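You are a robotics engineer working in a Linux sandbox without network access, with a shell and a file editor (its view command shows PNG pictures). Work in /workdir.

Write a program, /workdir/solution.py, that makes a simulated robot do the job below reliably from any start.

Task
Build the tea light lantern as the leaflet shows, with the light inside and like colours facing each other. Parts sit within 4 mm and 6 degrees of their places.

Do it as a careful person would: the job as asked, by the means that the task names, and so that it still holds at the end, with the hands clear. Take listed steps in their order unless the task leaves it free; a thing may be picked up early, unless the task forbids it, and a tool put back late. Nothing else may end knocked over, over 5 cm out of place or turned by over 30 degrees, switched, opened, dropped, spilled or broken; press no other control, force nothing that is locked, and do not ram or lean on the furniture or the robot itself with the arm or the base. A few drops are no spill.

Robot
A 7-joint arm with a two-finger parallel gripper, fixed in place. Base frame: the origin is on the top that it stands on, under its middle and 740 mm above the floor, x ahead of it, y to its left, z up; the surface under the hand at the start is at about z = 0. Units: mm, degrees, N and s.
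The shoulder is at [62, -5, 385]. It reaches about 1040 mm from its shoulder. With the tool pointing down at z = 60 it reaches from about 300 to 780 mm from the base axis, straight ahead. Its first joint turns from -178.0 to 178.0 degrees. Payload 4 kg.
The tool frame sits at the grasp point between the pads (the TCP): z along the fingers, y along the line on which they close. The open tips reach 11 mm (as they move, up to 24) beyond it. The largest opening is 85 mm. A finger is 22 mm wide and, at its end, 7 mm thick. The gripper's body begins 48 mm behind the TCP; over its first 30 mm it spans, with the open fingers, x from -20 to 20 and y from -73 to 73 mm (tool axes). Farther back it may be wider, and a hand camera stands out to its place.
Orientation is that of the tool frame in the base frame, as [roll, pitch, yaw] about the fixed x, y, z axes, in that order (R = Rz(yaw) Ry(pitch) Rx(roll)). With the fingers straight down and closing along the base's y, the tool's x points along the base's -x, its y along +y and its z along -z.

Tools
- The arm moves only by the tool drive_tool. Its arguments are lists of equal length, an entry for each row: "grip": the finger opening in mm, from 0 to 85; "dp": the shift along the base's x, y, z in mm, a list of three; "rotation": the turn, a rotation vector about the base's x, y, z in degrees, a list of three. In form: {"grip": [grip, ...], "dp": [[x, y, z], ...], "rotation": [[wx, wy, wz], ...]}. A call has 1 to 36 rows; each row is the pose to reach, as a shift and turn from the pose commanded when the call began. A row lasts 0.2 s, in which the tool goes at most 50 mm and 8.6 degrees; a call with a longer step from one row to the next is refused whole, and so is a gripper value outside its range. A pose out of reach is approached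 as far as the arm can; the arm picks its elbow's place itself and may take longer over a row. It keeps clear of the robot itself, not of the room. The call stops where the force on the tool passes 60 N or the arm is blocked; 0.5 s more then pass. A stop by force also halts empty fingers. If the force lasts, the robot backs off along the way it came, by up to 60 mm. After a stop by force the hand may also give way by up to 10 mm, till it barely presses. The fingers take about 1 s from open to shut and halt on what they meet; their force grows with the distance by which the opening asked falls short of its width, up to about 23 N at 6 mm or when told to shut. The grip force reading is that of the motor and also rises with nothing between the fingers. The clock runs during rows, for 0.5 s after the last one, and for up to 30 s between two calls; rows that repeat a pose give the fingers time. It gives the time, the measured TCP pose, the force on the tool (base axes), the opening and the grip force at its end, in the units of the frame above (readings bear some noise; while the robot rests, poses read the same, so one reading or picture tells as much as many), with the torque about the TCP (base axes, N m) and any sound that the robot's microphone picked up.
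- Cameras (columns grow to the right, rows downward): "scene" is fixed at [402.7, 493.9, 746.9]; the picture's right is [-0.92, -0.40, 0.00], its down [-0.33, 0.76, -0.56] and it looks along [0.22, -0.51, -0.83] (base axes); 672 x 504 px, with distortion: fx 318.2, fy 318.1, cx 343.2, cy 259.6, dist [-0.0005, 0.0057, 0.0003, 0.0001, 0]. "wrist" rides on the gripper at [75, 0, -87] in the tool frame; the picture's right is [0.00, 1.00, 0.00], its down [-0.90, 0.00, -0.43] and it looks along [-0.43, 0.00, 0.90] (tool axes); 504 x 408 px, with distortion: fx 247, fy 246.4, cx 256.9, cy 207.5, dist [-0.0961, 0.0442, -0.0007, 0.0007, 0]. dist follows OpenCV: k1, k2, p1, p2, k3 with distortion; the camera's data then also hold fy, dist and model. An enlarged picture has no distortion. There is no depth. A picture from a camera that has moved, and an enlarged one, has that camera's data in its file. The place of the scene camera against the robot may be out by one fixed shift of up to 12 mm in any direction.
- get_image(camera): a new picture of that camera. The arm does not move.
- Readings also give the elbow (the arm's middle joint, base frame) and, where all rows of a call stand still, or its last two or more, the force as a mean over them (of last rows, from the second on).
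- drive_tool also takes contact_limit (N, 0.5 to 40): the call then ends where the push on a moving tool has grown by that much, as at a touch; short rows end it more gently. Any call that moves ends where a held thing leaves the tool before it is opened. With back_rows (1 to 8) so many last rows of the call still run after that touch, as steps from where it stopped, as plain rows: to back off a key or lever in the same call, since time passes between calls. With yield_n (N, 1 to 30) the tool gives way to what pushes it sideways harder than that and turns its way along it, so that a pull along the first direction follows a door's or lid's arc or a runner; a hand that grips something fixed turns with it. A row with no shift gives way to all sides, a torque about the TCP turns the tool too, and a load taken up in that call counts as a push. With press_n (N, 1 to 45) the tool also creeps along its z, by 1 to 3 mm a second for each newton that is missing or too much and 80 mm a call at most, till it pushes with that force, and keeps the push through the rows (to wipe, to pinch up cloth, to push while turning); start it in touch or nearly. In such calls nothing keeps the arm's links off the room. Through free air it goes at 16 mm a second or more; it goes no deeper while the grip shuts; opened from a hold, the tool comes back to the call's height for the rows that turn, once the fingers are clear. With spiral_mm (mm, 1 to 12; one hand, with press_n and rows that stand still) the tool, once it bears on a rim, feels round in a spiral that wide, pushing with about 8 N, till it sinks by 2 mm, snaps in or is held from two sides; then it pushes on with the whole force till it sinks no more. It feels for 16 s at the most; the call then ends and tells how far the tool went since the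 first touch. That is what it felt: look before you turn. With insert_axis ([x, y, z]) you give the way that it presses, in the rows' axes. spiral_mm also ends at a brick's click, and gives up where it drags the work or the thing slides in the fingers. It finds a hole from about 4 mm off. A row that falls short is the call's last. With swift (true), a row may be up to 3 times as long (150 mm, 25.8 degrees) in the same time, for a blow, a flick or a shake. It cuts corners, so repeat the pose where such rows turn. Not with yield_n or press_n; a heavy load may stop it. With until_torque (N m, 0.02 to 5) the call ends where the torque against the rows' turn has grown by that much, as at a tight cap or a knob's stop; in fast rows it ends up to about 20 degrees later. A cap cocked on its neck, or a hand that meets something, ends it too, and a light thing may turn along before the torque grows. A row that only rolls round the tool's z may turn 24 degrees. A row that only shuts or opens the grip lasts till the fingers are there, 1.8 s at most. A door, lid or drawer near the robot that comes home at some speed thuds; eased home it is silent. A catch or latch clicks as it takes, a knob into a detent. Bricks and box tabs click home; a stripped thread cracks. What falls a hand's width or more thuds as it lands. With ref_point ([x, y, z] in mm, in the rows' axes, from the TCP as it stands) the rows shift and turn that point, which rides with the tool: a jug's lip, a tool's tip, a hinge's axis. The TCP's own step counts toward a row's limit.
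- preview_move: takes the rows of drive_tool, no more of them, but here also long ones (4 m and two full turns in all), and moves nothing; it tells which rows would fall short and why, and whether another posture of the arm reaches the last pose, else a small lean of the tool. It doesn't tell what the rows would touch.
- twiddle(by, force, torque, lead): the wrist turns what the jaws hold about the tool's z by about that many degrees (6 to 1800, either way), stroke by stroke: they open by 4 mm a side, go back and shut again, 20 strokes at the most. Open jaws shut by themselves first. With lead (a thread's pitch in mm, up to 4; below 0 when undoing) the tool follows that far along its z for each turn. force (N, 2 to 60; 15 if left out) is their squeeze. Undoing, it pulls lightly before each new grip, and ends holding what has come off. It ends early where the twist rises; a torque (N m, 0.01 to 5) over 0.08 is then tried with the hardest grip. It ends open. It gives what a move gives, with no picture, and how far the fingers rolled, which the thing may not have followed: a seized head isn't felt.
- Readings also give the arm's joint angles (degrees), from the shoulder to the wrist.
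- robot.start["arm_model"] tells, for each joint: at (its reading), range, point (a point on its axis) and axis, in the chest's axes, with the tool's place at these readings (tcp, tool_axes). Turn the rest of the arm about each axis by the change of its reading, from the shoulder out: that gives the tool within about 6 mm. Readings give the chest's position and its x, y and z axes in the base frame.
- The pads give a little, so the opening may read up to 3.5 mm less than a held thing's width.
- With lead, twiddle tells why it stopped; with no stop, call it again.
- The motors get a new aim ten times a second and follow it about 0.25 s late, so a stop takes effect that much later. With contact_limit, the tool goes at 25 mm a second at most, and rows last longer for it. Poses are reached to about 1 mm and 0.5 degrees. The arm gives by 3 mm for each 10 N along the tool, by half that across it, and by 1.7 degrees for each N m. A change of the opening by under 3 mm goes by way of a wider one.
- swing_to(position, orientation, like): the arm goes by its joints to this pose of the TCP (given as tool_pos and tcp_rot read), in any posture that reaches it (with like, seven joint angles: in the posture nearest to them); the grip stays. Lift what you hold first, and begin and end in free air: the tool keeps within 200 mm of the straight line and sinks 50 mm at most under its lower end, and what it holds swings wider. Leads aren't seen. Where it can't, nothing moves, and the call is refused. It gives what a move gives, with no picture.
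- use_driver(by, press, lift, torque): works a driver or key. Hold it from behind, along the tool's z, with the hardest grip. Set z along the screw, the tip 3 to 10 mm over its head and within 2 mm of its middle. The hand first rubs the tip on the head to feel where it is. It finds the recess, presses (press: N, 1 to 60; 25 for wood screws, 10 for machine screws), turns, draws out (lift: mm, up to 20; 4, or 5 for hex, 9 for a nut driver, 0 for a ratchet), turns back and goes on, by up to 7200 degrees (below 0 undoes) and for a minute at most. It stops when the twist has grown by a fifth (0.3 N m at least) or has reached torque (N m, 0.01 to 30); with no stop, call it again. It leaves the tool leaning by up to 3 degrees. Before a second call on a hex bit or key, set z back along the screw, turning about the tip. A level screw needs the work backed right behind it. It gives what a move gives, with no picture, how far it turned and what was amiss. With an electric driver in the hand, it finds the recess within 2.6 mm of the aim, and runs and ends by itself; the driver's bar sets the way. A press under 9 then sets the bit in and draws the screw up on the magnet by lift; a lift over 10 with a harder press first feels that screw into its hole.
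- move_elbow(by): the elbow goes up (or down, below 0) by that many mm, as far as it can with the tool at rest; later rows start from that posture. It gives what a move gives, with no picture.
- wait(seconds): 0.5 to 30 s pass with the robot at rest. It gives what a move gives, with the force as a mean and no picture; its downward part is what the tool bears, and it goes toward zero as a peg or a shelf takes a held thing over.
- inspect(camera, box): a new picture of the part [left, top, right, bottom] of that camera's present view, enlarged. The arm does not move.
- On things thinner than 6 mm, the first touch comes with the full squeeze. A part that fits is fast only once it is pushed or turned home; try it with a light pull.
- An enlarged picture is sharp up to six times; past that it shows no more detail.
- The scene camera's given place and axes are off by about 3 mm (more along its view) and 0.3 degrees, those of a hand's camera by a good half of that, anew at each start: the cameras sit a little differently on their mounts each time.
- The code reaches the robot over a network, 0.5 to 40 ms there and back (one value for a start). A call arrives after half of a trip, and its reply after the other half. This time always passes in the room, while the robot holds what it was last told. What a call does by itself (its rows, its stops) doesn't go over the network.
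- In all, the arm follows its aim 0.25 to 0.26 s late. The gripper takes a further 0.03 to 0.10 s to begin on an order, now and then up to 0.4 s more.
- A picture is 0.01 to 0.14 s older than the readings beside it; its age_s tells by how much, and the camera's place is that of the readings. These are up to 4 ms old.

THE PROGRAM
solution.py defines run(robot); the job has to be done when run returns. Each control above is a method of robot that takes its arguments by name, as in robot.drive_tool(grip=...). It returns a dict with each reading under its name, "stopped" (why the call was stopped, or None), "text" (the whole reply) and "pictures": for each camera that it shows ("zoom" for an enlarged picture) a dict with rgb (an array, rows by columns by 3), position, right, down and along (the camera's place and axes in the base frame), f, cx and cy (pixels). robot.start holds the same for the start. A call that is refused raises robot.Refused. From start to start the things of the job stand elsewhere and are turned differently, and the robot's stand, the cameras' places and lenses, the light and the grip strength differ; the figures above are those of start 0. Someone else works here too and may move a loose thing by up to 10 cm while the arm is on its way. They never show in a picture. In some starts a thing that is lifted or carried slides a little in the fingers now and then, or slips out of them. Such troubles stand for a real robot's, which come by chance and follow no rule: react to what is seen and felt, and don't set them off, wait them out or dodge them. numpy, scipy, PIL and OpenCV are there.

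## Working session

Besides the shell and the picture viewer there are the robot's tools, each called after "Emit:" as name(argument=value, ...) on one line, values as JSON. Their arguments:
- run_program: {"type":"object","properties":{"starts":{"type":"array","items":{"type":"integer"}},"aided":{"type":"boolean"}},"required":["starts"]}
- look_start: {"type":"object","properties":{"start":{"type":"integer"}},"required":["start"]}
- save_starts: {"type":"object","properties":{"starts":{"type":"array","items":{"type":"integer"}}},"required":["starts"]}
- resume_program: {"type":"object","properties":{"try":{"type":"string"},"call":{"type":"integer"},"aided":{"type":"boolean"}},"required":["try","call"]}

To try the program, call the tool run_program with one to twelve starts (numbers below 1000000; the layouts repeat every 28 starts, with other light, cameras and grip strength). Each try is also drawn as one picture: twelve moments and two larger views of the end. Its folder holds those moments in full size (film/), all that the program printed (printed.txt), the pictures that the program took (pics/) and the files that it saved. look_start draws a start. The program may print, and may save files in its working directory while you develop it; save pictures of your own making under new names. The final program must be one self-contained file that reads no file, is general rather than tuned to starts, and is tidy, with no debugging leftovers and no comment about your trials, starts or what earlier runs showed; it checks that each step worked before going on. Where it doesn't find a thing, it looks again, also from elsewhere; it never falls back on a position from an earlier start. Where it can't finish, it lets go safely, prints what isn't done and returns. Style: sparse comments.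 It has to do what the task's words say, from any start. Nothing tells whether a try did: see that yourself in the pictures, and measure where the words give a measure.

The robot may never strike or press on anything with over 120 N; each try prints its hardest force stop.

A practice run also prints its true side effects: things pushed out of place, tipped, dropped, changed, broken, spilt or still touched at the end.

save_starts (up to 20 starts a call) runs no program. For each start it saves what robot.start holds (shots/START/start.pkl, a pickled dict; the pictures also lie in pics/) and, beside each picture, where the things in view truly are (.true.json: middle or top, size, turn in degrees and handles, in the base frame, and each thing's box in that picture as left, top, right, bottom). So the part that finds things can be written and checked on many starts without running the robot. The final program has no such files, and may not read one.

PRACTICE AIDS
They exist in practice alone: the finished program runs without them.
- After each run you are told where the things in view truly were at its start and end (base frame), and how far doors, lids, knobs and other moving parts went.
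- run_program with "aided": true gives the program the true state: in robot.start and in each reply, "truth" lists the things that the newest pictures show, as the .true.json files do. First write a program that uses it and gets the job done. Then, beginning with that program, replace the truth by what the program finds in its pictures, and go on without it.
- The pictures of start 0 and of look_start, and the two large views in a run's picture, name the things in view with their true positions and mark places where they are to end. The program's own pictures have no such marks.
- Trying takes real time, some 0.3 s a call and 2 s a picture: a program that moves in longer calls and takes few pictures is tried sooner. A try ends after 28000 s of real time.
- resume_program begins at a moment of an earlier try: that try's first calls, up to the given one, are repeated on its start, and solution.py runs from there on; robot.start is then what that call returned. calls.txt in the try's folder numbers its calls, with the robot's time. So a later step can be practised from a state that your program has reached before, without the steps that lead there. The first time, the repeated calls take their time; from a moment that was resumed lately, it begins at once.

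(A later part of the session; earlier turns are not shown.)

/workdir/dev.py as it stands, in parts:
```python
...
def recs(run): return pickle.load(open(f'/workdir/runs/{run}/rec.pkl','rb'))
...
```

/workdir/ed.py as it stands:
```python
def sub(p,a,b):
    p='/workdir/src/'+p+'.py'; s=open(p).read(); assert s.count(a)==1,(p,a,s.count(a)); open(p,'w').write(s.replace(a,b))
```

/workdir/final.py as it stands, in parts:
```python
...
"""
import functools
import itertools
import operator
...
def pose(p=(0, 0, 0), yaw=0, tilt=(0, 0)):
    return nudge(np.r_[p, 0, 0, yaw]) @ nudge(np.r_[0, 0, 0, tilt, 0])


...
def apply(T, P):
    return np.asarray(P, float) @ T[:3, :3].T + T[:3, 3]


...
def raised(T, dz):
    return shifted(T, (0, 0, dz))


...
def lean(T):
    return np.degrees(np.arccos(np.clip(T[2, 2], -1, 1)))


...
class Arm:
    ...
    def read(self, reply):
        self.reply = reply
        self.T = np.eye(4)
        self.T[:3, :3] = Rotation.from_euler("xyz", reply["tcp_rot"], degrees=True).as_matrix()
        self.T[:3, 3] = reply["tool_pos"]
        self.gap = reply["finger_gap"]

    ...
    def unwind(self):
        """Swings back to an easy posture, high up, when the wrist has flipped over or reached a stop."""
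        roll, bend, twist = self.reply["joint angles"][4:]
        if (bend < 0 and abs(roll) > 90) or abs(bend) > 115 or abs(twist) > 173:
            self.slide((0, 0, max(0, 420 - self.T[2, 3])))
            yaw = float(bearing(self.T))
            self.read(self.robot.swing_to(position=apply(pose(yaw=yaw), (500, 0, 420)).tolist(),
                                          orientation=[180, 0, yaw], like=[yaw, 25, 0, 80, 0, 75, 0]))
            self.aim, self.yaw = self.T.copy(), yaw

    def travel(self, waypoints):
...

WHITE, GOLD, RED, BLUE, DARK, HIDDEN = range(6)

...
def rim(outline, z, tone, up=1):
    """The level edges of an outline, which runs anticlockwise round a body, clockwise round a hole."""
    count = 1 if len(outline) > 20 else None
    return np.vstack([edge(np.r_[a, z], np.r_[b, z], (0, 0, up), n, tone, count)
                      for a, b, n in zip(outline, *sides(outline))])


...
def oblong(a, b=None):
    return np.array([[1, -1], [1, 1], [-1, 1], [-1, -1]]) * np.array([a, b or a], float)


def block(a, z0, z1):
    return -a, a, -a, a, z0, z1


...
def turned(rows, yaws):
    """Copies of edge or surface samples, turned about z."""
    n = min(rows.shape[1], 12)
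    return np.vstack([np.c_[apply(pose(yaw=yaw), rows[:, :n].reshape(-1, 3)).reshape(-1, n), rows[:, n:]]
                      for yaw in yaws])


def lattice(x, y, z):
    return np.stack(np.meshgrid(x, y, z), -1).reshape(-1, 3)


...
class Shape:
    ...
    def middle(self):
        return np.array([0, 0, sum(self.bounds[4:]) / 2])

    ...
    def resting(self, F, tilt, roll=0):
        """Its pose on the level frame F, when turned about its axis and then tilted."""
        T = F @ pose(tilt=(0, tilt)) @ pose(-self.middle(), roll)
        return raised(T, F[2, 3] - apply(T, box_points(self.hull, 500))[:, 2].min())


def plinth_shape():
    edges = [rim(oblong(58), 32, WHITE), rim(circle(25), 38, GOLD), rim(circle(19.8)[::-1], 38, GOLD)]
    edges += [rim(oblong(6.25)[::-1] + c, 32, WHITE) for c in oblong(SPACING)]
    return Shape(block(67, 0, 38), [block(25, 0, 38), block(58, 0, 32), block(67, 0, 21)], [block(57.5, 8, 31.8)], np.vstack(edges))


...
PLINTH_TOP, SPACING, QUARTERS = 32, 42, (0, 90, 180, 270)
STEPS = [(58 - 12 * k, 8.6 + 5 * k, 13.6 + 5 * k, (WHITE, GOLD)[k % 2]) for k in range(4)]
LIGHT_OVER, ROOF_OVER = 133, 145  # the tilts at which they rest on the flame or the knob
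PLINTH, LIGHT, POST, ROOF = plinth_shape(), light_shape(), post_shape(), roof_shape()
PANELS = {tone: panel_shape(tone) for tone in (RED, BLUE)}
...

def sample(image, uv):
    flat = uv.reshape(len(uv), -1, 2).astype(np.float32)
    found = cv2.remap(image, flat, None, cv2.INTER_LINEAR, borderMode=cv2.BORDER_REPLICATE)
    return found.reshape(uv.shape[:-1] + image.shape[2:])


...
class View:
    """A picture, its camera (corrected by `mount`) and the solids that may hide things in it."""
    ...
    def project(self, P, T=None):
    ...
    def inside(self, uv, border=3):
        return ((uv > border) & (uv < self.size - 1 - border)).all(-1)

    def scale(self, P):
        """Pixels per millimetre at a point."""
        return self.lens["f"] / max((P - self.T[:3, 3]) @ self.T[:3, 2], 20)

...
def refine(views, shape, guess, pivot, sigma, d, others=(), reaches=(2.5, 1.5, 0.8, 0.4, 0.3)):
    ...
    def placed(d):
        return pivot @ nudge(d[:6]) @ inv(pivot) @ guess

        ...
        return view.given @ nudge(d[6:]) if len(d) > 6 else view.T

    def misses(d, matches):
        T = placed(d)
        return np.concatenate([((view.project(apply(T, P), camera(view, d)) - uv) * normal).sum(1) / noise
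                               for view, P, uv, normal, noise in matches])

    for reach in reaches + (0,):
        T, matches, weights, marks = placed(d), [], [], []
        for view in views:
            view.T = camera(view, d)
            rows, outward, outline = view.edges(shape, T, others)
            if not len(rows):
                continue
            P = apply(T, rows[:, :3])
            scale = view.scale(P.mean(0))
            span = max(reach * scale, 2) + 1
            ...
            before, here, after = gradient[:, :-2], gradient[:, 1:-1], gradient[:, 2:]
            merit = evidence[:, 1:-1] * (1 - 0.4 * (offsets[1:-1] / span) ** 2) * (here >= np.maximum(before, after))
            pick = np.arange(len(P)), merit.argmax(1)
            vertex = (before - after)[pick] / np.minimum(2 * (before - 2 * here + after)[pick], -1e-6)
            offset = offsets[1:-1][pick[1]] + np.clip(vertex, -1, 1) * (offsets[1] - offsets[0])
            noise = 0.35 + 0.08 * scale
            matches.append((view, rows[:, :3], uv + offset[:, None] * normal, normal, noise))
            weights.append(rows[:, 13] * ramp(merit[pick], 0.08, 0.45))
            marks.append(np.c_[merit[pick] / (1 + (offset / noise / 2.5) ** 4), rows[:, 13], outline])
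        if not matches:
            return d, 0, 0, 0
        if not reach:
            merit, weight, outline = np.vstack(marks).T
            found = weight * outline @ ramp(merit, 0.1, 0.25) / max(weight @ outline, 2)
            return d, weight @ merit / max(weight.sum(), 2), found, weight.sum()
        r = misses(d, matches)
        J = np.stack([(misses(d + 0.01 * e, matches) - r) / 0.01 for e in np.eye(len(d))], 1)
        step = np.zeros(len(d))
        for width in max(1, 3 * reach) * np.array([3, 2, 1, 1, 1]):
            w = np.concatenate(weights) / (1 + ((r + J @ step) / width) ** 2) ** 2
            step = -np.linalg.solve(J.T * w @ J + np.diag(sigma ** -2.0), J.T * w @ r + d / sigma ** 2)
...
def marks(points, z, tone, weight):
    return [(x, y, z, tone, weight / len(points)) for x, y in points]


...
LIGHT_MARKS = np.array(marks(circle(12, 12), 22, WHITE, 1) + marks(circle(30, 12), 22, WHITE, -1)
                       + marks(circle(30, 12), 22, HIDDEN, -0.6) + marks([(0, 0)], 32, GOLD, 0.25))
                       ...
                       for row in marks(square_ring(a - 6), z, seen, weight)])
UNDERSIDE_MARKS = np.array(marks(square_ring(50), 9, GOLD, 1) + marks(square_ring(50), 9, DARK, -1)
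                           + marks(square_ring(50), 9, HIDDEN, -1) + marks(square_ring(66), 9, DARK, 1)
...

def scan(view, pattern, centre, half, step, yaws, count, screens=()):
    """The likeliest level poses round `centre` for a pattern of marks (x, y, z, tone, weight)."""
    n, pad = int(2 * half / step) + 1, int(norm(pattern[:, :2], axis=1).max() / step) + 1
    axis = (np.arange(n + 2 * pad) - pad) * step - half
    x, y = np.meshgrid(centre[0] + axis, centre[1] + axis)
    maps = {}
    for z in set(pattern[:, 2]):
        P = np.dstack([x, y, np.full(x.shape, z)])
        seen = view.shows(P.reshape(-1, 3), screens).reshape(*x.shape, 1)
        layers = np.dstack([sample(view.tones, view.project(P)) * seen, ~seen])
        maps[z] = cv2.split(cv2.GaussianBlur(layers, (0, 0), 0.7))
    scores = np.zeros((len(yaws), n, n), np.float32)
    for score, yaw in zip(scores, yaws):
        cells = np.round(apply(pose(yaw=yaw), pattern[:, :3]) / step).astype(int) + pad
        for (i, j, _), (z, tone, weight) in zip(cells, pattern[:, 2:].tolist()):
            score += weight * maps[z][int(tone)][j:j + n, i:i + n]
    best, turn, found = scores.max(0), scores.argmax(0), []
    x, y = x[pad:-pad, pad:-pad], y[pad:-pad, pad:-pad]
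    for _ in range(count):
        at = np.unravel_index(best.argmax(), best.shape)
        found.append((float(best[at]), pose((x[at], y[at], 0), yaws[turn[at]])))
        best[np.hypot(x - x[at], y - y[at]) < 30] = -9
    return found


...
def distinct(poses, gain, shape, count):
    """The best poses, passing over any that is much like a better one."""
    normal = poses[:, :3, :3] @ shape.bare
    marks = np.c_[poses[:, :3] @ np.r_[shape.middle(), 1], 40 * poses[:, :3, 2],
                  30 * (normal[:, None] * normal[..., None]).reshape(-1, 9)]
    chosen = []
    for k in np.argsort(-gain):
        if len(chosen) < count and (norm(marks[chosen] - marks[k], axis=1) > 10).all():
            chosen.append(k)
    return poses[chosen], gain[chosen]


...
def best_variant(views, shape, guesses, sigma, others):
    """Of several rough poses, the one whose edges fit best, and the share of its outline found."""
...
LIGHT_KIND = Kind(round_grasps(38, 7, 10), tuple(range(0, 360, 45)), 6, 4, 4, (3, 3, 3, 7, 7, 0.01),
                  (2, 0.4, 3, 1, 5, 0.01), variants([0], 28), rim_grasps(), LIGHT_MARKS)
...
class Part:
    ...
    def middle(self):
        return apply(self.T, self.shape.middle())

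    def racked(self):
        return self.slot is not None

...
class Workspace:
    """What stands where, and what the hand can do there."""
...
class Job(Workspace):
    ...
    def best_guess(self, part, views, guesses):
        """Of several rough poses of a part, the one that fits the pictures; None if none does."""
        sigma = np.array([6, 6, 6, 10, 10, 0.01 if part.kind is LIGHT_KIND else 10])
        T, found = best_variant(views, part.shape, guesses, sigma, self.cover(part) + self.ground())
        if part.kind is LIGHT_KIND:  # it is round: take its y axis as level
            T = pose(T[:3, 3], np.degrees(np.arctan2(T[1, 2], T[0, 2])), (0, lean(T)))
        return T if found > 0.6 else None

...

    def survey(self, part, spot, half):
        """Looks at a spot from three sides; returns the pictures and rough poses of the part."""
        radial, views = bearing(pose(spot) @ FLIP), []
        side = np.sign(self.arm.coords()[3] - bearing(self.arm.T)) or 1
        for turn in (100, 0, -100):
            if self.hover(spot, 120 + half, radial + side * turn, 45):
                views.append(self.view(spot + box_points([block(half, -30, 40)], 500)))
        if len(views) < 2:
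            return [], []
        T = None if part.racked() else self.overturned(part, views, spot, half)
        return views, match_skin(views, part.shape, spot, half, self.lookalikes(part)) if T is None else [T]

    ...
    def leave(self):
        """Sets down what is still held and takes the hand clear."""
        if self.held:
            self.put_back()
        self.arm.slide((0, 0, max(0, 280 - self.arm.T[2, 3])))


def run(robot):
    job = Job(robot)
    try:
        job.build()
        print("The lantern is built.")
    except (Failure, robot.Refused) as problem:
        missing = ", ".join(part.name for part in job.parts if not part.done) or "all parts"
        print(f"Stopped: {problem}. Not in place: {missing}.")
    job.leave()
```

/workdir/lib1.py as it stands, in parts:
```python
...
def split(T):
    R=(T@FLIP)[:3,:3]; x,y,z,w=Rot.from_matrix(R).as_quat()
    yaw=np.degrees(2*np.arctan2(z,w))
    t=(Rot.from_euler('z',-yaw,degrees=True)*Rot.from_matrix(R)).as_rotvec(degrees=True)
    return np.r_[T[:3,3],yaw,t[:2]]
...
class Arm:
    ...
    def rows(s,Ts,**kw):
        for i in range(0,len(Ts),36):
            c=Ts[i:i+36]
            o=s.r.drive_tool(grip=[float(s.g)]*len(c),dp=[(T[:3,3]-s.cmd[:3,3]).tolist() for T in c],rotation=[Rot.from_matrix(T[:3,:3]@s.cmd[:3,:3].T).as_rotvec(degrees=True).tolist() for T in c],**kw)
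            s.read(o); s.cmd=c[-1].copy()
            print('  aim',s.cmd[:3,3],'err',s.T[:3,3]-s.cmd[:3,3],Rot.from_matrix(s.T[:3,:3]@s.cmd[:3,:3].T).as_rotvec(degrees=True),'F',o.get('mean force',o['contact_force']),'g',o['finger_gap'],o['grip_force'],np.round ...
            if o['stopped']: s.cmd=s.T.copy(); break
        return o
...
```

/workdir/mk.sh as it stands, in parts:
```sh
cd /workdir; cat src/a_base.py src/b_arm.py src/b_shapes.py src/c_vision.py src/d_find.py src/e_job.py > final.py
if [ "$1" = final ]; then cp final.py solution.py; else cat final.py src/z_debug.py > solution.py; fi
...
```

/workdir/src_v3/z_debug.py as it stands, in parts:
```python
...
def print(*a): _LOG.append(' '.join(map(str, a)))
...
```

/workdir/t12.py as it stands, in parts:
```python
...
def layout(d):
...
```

View /workdir/v/a.png

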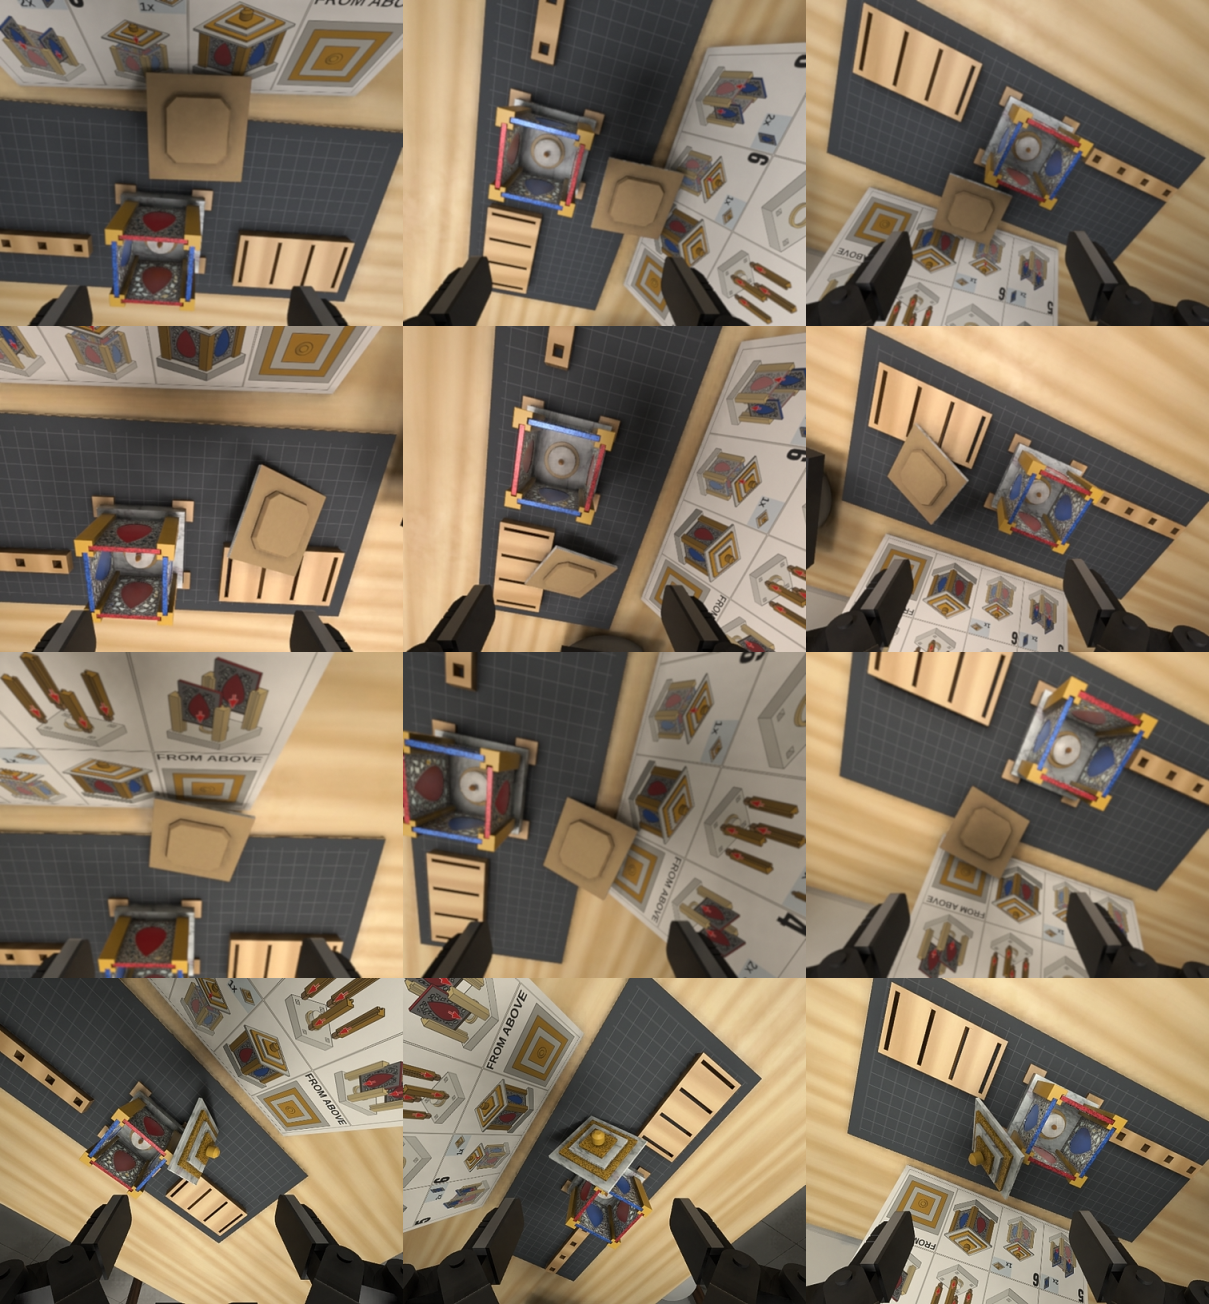

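```bash
cd /workdir; cat > t38.py <<'E'
from t12 import *
import final as f, rv
def rviews(r): return [View(dict(p,rgb=cv2.imdecode(p['rgb'],1)),r['mount'],s) for p,s in zip(r['pics'],r['screens'])]
def cases():
    for run in '023_start6 024_start11 024_start13 024_start22 024_start24 025_start0 025_start3 025_start5 025_start8 025_start9'.split():
        R=rv.recs(run); n=0; kp=[k for k,r in enumerate(R) if r['tag']=='plan'][-1]
        for k,r in enumerate(R):
            if r['tag']=='roof variant' and len(r['pics'])>1 and r['truth'] and r['truth']['tilt']>110 and n<4:
                V=rviews(r); c=np.array(r['truth']['centre'])
                if all(v.inside(v.project(c),40) for v in V):
                    n+=1; w=Workspace(); w.kit=w.plinth=r['kit']
                    half=72 if V[0].scale(c)>1.25 else 200
                    yield run,k,V,r,c,w.solids()+r['others'][:-2],half
def ring(h,n=16): 
    t=np.linspace(-1,1,n//4+1)[:-1]+4/n; return np.vstack([apply(pose(yaw=y),np.c_[h+0*t,h*t,0*t])[:,:2] for y in QUARTERS])
def um(tilt):
    M=np.array(marks(ring(58),9,EDGE,1)+marks(ring(47),9,EDGE,-W[0])+marks(ring(47),9,DARK,-W[1])+marks(ring(47),9,HIDDEN,-1)+marks(ring(15,4),0,EDGE,-W[2]))
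    M[:,:3]=apply(ROOF.resting(pose((0,0,8)),tilt),M[:,:3]); M[:,2]=(M[:,2]/4).round()*4; return M
EDGE=5; f.HIDDEN=HIDDEN=6
W=[1,1,.3]
if __name__=='__main__':
  tot=0;N=0
  for i,(run,k,V,r,c,solids,half) in enumerate(cases()):
    if i%2!=int(sys.argv[1]): continue
    t=time.time(); G=[]; o=[]
    for v in V:
        L=np.log(v.rgb+10); g=norm(np.dstack([cv2.Sobel(L,-1,1,0),cv2.Sobel(L,-1,0,1)]),axis=-1)/8
        g=cv2.dilate(g,np.ones((3,3)))
        v.tones=np.dstack([v.tones,g/(g+0.06)]).astype(np.float32)
        C=[(*scan(v,um(tilt),c+(20,-15,0),half,3,range(0,360 if tilt<180 else 90,4),1,solids)[0],tilt) for tilt in (130,145,160,180)]
        for s,F,tilt in sorted(C,key=first)[-2:]:
            G.append(ROOF.resting(raised(F,8),tilt)); o.append('%.2f/%d/%d'%(s,norm(F[:2,3]-c[:2]),tilt))
    X,q=best_variant(V,ROOF,G,np.array([6,6,6,10,10,10]),r['others']); e=norm(apply(X,ROOF.middle())-c); N+=1; tot+=e<4 and q>.6
    print(run,k,half,r['truth']['tilt'],'old %.2f'%r['q'],*o,'q %.2f err %.0f'%(q,e),'%.0fs'%(time.time()-t),flush=True)
  print(tot,N)
E
python t38.py 0 > o1.txt 2>&1 & python t38.py 1 > o2.txt 2>&1; wait; sort o1.txt o2.txt
```

```text
023_start6 161 200 145 old 0.40 0.12/19/130 0.29/1/145 0.08/166/160 0.16/4/145 0.27/9/130 0.34/2/145 q 0.89 err 2 28s
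023_start6 166 200 145 old 0.37 0.12/3/130 0.29/1/145 0.13/166/160 0.18/3/145 0.27/9/130 0.33/2/145 q 0.89 err 2 28s
024_start11 223 200 154 old 0.19 0.19/23/130 0.24/2/160 0.25/5/180 0.26/2/160 0.12/190/180 0.19/12/130 q 0.69 err 3 28s
024_start11 228 200 154 old 0.47 0.13/194/180 0.19/14/130 0.18/9/145 0.28/2/160 0.20/3/130 0.22/2/160 q 0.76 err 1 28s
024_start11 230 200 154 old 0.37 0.13/194/180 0.19/14/130 0.18/9/145 0.28/2/160 0.20/3/130 0.22/2/160 q 0.76 err 1 28s
024_start11 234 200 154 old 0.27 0.11/190/180 0.11/7/130 0.22/14/145 0.25/2/160 0.36/6/180 0.38/6/160 q 0.76 err 2 29s
024_start13 116 200 145 old 0.21 0.13/5/130 0.32/2/145 0.18/18/130 0.37/3/145 0.14/114/180 0.16/126/160 q 0.64 err 1 28s
024_start13 121 200 145 old 0.16 0.16/9/160 0.32/2/145 0.19/20/130 0.35/5/145 0.13/67/130 0.16/76/145 q 0.66 err 1 28s
024_start13 123 200 145 old 0.42 0.16/9/160 0.32/2/145 0.19/20/130 0.35/5/145 0.13/67/130 0.16/76/145 q 0.66 err 1 27s
024_start13 147 200 145 old 0.35 0.23/7/160 0.25/5/145 0.15/91/160 0.23/1/145 0.17/114/130 0.28/3/145 q 0.63 err 3 28s
024_start22 127 72 145 old 0.15 0.11/25/130 0.20/6/145 -0.12/43/145 -0.01/51/130 -0.14/3/145 -0.09/29/130 q 0.78 err 1 9s
024_start22 129 200 145 old 0.18 0.18/12/130 0.36/3/145 0.24/14/130 0.41/3/145 0.15/108/160 0.23/8/145 q 0.71 err 1 27s
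024_start22 134 200 145 old 0.16 0.18/15/130 0.38/3/145 0.21/7/130 0.42/3/145 0.15/74/130 0.15/8/145 q 0.72 err 1 27s
024_start22 136 200 145 old 0.35 0.18/15/130 0.38/3/145 0.21/7/130 0.42/3/145 0.15/74/130 0.15/8/145 q 0.72 err 1 32s
024_start24 113 72 123 old 0.18 0.08/10/145 0.10/10/160 -0.28/70/160 -0.17/19/130 -0.17/25/145 -0.11/5/130 q 0.20 err 30 11s
024_start24 115 72 123 old 0.34 0.08/10/145 0.10/10/160 -0.28/70/160 -0.17/19/130 -0.17/25/145 -0.11/5/130 q 0.20 err 30 10s
024_start24 116 200 123 old 0.24 0.12/251/160 0.12/245/180 0.13/187/160 0.13/228/145 0.12/164/160 0.13/167/145 q 0.17 err 173 32s
024_start24 118 200 123 old 0.34 0.12/251/160 0.12/245/180 0.13/187/160 0.13/228/145 0.12/164/160 0.13/167/145 q 0.17 err 173 28s
025_start0 123 200 153 old 0.88 0.22/5/160 0.22/12/130 0.31/5/180 0.36/1/160 0.17/9/145 0.25/1/160 q 0.88 err 1 31s
025_start0 124 72 153 old 0.96 0.14/9/160 0.15/2/145 0.25/3/180 0.27/3/160 0.12/15/145 0.22/1/160 q 0.97 err 1 9s
025_start0 125 72 153 old 0.96 0.14/9/160 0.15/2/145 0.25/3/180 0.27/3/160 0.12/15/145 0.22/1/160 q 0.97 err 1 9s
025_start0 127 72 152 old 0.92 0.24/25/145 0.26/32/160 0.16/33/180 0.27/3/160 0.14/1/160 0.15/7/145 q 0.92 err 1 9s
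025_start3 112 72 145 old 0.81 0.11/16/130 0.13/3/145 0.21/2/145 0.23/2/160 -0.12/20/145 -0.10/17/130 q 0.81 err 2 9s
025_start3 113 72 145 old 0.87 0.21/14/130 0.28/1/145 0.30/2/145 0.32/2/160 0.23/9/130 0.31/1/145 q 0.87 err 1 9s
025_start3 114 72 145 old 0.87 0.21/14/130 0.28/1/145 0.30/2/145 0.32/2/160 0.23/9/130 0.31/1/145 q 0.87 err 1 9s
025_start3 115 72 145 old 0.85 0.15/7/130 0.20/2/145 0.23/2/145 0.28/2/160 0.06/13/130 0.10/2/145 q 0.85 err 2 9s
025_start5 104 200 180 old 0.24 0.10/1/180 0.12/39/130 0.14/24/130 0.19/14/160 0.27/4/160 0.29/1/180 q 0.70 err 2 28s
025_start5 106 200 180 old 0.27 0.10/1/180 0.12/39/130 0.14/24/130 0.19/14/160 0.27/4/160 0.29/1/180 q 0.70 err 2 32s
025_start5 110 200 180 old 0.43 0.19/1/180 0.24/3/160 0.37/1/180 0.41/1/160 0.41/3/160 0.44/1/180 q 0.75 err 1 33s
025_start5 99 200 180 old 0.34 0.17/2/160 0.29/1/180 0.30/3/160 0.31/2/180 0.16/13/160 0.26/1/180 q 0.70 err 1 28s
025_start8 104 200 155 old 0.18 0.15/15/145 0.18/34/130 0.12/300/160 0.12/300/180 0.23/5/160 0.26/10/130 q 0.24 err 14 31s
025_start8 106 200 155 old 0.34 0.15/15/145 0.18/34/130 0.12/300/160 0.12/300/180 0.23/5/160 0.26/10/130 q 0.24 err 14 35s
025_start8 125 200 155 old 0.87 0.28/7/180 0.30/3/160 0.18/6/160 0.19/15/145 0.37/5/180 0.39/1/160 q 0.87 err 2 33s
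025_start8 99 200 155 old 0.26 0.29/7/130 0.30/6/160 0.14/12/160 0.24/14/130 0.24/15/145 0.24/6/160 q 0.84 err 2 34s
025_start9 106 72 145 old 0.75 0.25/11/130 0.34/1/145 0.34/2/160 0.35/2/145 0.33/9/130 0.37/1/145 q 0.75 err 1 10s
025_start9 107 72 145 old 0.75 0.25/11/130 0.34/1/145 0.34/2/160 0.35/2/145 0.33/9/130 0.37/1/145 q 0.75 err 1 11s
025_start9 108 72 145 old 0.80 0.15/18/130 0.27/1/145 0.32/2/145 0.36/2/160 0.16/16/130 0.21/1/145 q 0.81 err 2 10s
025_start9 109 72 145 old 0.80 0.15/18/130 0.27/1/145 0.32/2/145 0.36/2/160 0.16/16/130 0.21/1/145 q 0.81 err 2 11s
16 19
16 19
```

```bash
cd /workdir; python - <<'E'
from ed import sub
sub('b_shapes','WHITE, GOLD, RED, BLUE, DARK, HIDDEN = range(6)','WHITE, GOLD, RED, BLUE, DARK, EDGE, HIDDEN = range(7)')
sub('b_shapes','''LIGHT_OVER, ROOF_OVER = 133, 145  # the tilts at which they rest on the flame or the knob
''','')
s=open('src/d_find.py').read()
a=s.index('UNDERSIDE_MARKS = '); b=s.index('def scan(')
s=s[:a]+'''

def underside_marks(tilt):
    """The overturned roof is a plain square with a sharp rim."""
    border = turned(lattice(1, (-0.75, -0.25, 0.25, 0.75), 0), QUARTERS)[:, :2]
    pattern = np.array(marks(58 * border, 9, EDGE, 1) + marks(47 * border, 9, EDGE, -1) + marks(47 * border, 9, DARK, -1)
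                       + marks(47 * border, 9, HIDDEN, -1) + marks(oblong(11), 0, EDGE, -0.3))
    pattern[:, :3] = apply(ROOF.resting(pose((0, 0, 6)), tilt), pattern[:, :3])
    pattern[:, 2] = 6 * np.round(pattern[:, 2] / 6)
    return pattern


'''+s[b:]
open('src/d_find.py','w').write(s)
sub('b_shapes','''    n = min(rows.shape[1], 12)
''','''    n = min(rows.shape[1], 12)
''')
sub('d_find','''    maps = {}
''','''    image, maps = np.dstack([view.tones, contrast(view.rgb)]), {}
''')
sub('d_find','sample(view.tones, view.project(P)) * seen','sample(image, view.project(P)) * seen')
sub('c_vision','''def sample(image, uv):''','''def contrast(rgb):
    """How much of an edge each pixel lies on, from 0 to 1."""
    slope = norm(np.dstack([cv2.Sobel(np.log(rgb + 10), -1, *order) for order in ((1, 0), (0, 1))]), axis=-1)
    slope = cv2.dilate(slope, np.ones((3, 3)))
    return slope / (slope + 0.5)


def sample(image, uv):''')
s=open('src/e_job.py').read()
a=s.index('        if part.kind is LIGHT_KIND:  # it is round'); b=s.index('    def survey(self, part')
s=s[:a]+'''        if not part.racked() and lean(T) > 45:  # turn it about its axis so that its x points most downwards
            step = 1 if part.kind is LIGHT_KIND else 90
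            T = T @ pose(yaw=step * round(np.degrees(np.arctan2(-T[2, 1], -T[2, 0])) / step))
        return T if found > 0.6 else None

    def overturned(self, part, views, spot, half):
        """The pose of the light or the roof, if it rests round a spot with its gold out of sight."""
        guesses = []
        for view in views:
            if part.kind is LIGHT_KIND:
                (_, F), = scan(view, LIGHT_MARKS, spot, half, 3, [0], 1, self.solids(part))
                rests = [(F, 0)] + [(F @ pose(yaw=yaw), tilt) for yaw in range(0, 360, 45) for tilt in (90, 133)]
            else:
                hits = [(*scan(view, underside_marks(tilt), spot, half, 3, range(0, 360, 4), 1)[0], tilt)
                        for tilt in (130, 145, 160, 180)]
                rests = [(F, tilt) for _, F, tilt in sorted(hits, key=first)[-3:]]
            guesses += [part.shape.resting(raised(F, 6), tilt) for F, tilt in rests]
        return self.best_guess(part, views, guesses)

'''+s[b:]
open('src/e_job.py','w').write(s)
E
sh mk.sh; cat > t39.py <<'E'
import t38
from t12 import *
from final import *
import final; final.HIDDEN=6
tot=N=0
for i,(run,k,V,r,c,solids,half) in enumerate(t38.cases()):
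    if i%2!=int(sys.argv[1]): continue
    j,K,light,posts,panels,roof=layout('shots/8'); j.cover=lambda p:r['others']; j.ground=lambda:[]
    t=time.time(); X=j.overturned(roof,V,c+(20,-15,0),half); e=99 if X is None else norm(apply(X,ROOF.middle())-c); N+=1; tot+=e<4
    if e>4 or N<3: print(run,k,half,r['truth']['tilt'],'err %.0f'%e,'%.0fs'%(time.time()-t),None if X is None else X[2,:3].round(2),flush=True)
print(tot,N)
E
python t39.py 0 > o1.txt 2>&1 & python t39.py 1 > o2.txt 2>&1; wait; sort o1.txt o2.txt
```

```text
1673 solution.py
023_start6 161 200 145 err 2 7s [-0.57  0.01 -0.82]
023_start6 166 200 145 err 2 7s [-0.57  0.01 -0.82]
024_start11 223 200 154 err 99 7s None
024_start11 228 200 154 err 2 7s [-0.34 -0.27 -0.9 ]
024_start24 116 200 123 err 99 9s None
024_start24 118 200 123 err 99 10s None
025_start8 104 200 155 err 99 8s None
025_start8 106 200 155 err 99 10s None
16 19
17 19
```

```bash
cd /workdir; python - <<'E'
from ed import sub
sub('a_base','import functools\n','import contextlib\nimport functools\n')
sub('b_arm','''            self.read(self.robot.swing_to(position=apply(pose(yaw=yaw), (500, 0, 420)).tolist(),
                                          orientation=[180, 0, yaw], like=[yaw, 25, 0, 80, 0, 75, 0]))
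            self.aim, self.yaw = self.T.copy(), yaw
''','''            with contextlib.suppress(self.robot.Refused):
                self.read(self.robot.swing_to(position=apply(pose(yaw=yaw), (500, 0, 420)).tolist(),
                                              orientation=[180, 0, yaw], like=[yaw, 25, 0, 80, 0, 75, 0]))
                self.aim, self.yaw = self.T.copy(), yaw
''')
sub('e_job','''    job.leave()''','''    with contextlib.suppress(robot.Refused):
        job.leave()''')
sub('b_shapes','''    return Shape(block(67, 0, 38), [block(25, 0, 38), block(58, 0, 32), block(67, 0, 21)], [block(57.5, 8, 31.8)], np.vstack(edges))''','''    hull = [block(25, 0, 38), block(58, 0, 32), block(67, 0, 21)]
    return Shape(block(67, 0, 38), hull, [block(57.5, 8, 31.8)], np.vstack(edges))''')
sub('d_find','''    pattern = np.array(marks(58 * border, 9, EDGE, 1) + marks(47 * border, 9, EDGE, -1) + marks(47 * border, 9, DARK, -1)
                       + marks(47 * border, 9, HIDDEN, -1) + marks(oblong(11), 0, EDGE, -0.3))
''','''    plain = [row for tone in (EDGE, DARK, HIDDEN) for row in marks(47 * border, 9, tone, -1)]
    pattern = np.array(marks(58 * border, 9, EDGE, 1) + plain + marks(oblong(11), 0, EDGE, -0.3))
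''')
sub('d_find','''    marks = np.c_[poses[:, :3] @ np.r_[shape.middle(), 1], 40 * poses[:, :3, 2],
                  30 * (normal[:, None] * normal[..., None]).reshape(-1, 9)]''','''    traits = np.c_[poses[:, :3] @ np.r_[shape.middle(), 1], 40 * poses[:, :3, 2],
                   30 * (normal[:, None] * normal[..., None]).reshape(-1, 9)]''')
sub('d_find','norm(marks[chosen] - marks[k], axis=1)','norm(traits[chosen] - traits[k], axis=1)')
s=open('src/c_vision.py').read()
s=s.replace('T, matches, weights, marks = placed(d), [], [], []','T, matches, weights, grades = placed(d), [], [], []').replace('marks.append(np.c_[merit','grades.append(np.c_[merit').replace('np.vstack(marks).T','np.vstack(grades).T').rstrip('\n')+'\n'
open('src/c_vision.py','w').write(s)
E
sh mk.sh; awk 'length>120{print FILENAME": "FNR": "length}' final.py; python -m pyflakes final.py 2>&1 | head; python -m pycodestyle --max-line-length=120 final.py 2>&1 | head; grep -n -B3 -A1 '^def marks\|^# -----' final.py | head -80; python - <<'E'
import ast,re
s=open('/workdir/final.py').read(); t=ast.parse(s)
names=[n.name for n in ast.walk(t) if isinstance(n,(ast.FunctionDef,ast.ClassDef))]+[x.id for n in t.body if isinstance(n,ast.Assign) for y in n.targets for x in ast.walk(y) if isinstance(x,ast.Name)]
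print([n for n in names if len(re.findall(r'\b'+n+r'\b',s))<2])
E
```

```text
1676 solution.py
python3.13: No module named pyflakes
python3.13: No module named pycodestyle
15-from scipy.interpolate import CubicSpline
16-from scipy.spatial.transform import Rotation
17-
18:# ---------------------------------------------------------------- poses
19-
--
108-    pass
109-
110-
111:# ---------------------------------------------------------------- the robot
112-
--
347-                piece, joints = [], np.array(self.reply["joint angles"])
348-        return self.drive(piece + [T])
349-
350:# ---------------------------------------------------------------- the parts
351-
--
499-PLINTH, LIGHT, POST, ROOF = plinth_shape(), light_shape(), post_shape(), roof_shape()
500-PANELS = {tone: panel_shape(tone) for tone in (RED, BLUE)}
501-
502:# ---------------------------------------------------------------- seeing
503-
--
700-    return pivot @ nudge(d) @ inv(pivot) @ guess, found
701-
702-
703:def marks(points, z, tone, weight):
704-    return [(x, y, z, tone, weight / len(points)) for x, y in points]
--
829-    return max(fits, key=first)[1:]
830-
831-
832:# ---------------------------------------------------------------- grasps
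833-
--
926-    return shifted(T, distance * grip_frame(T)[:3, 2])
927-
928-
929:# ---------------------------------------------------------------- the job
930-
['run']
```

```bash
cd /workdir; ls; cat mk.sh mkx.sh; wc -l src/*.py final.py
```

```text
all.txt
data
dev.py
dimfit.py
ed.py
final.py
lb.sh
lg.sh
lib0.py
lib1.py
lib2.py
mk.sh
mkx.sh
mont.py
o1.txt
o2.txt
pics
qs.py
runs
rv.py
rv2.py
shots
show.py
solution.py
src
src_v1
src_v2
src_v3
start0
t1.py
t10.py
t11.py
t12.py
t13.py
t14.py
t15.py
t16.py
t17.py
t18.py
t19.py
t2.py
t20.py
t21.py
t22.py
t23.py
t24.py
t25.py
t26.py
t27.py
t28.py
t29.py
t3.py
t30.py
t31.py
t32.py
t33.py
t34.py
t35.py
t36.py
t37.py
t38.py
t39.py
t3h.py
t4.py
t5.py
t6.py
t7.py
t8.py
t9.py
t_ba.py
t_geo.py
t_null.py
t_null2.py
tab.py
tools.py
v
cd /workdir; cat src/a_base.py src/b_arm.py src/b_shapes.py src/c_vision.py src/d_find.py src/e_job.py > final.py
if [ "$1" = final ]; then cp final.py solution.py; else cat final.py src/z_debug.py > solution.py; fi
python -c "import solution" && wc -l solution.py
cd /workdir; sh mk.sh; sed "s/^#ODDS/ODDS.update($1); MOST = $2/" src/exp2.py >> solution.py; python -c "import solution"
   110 src/a_base.py
   238 src/b_arm.py
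   152 src/b_shapes.py
   200 src/c_vision.py
   129 src/d_find.py
   765 src/e_job.py
   117 src/exp1.py
    47 src/exp2.py
    82 src/z_debug.py
  1594 final.py
  3434 total
```

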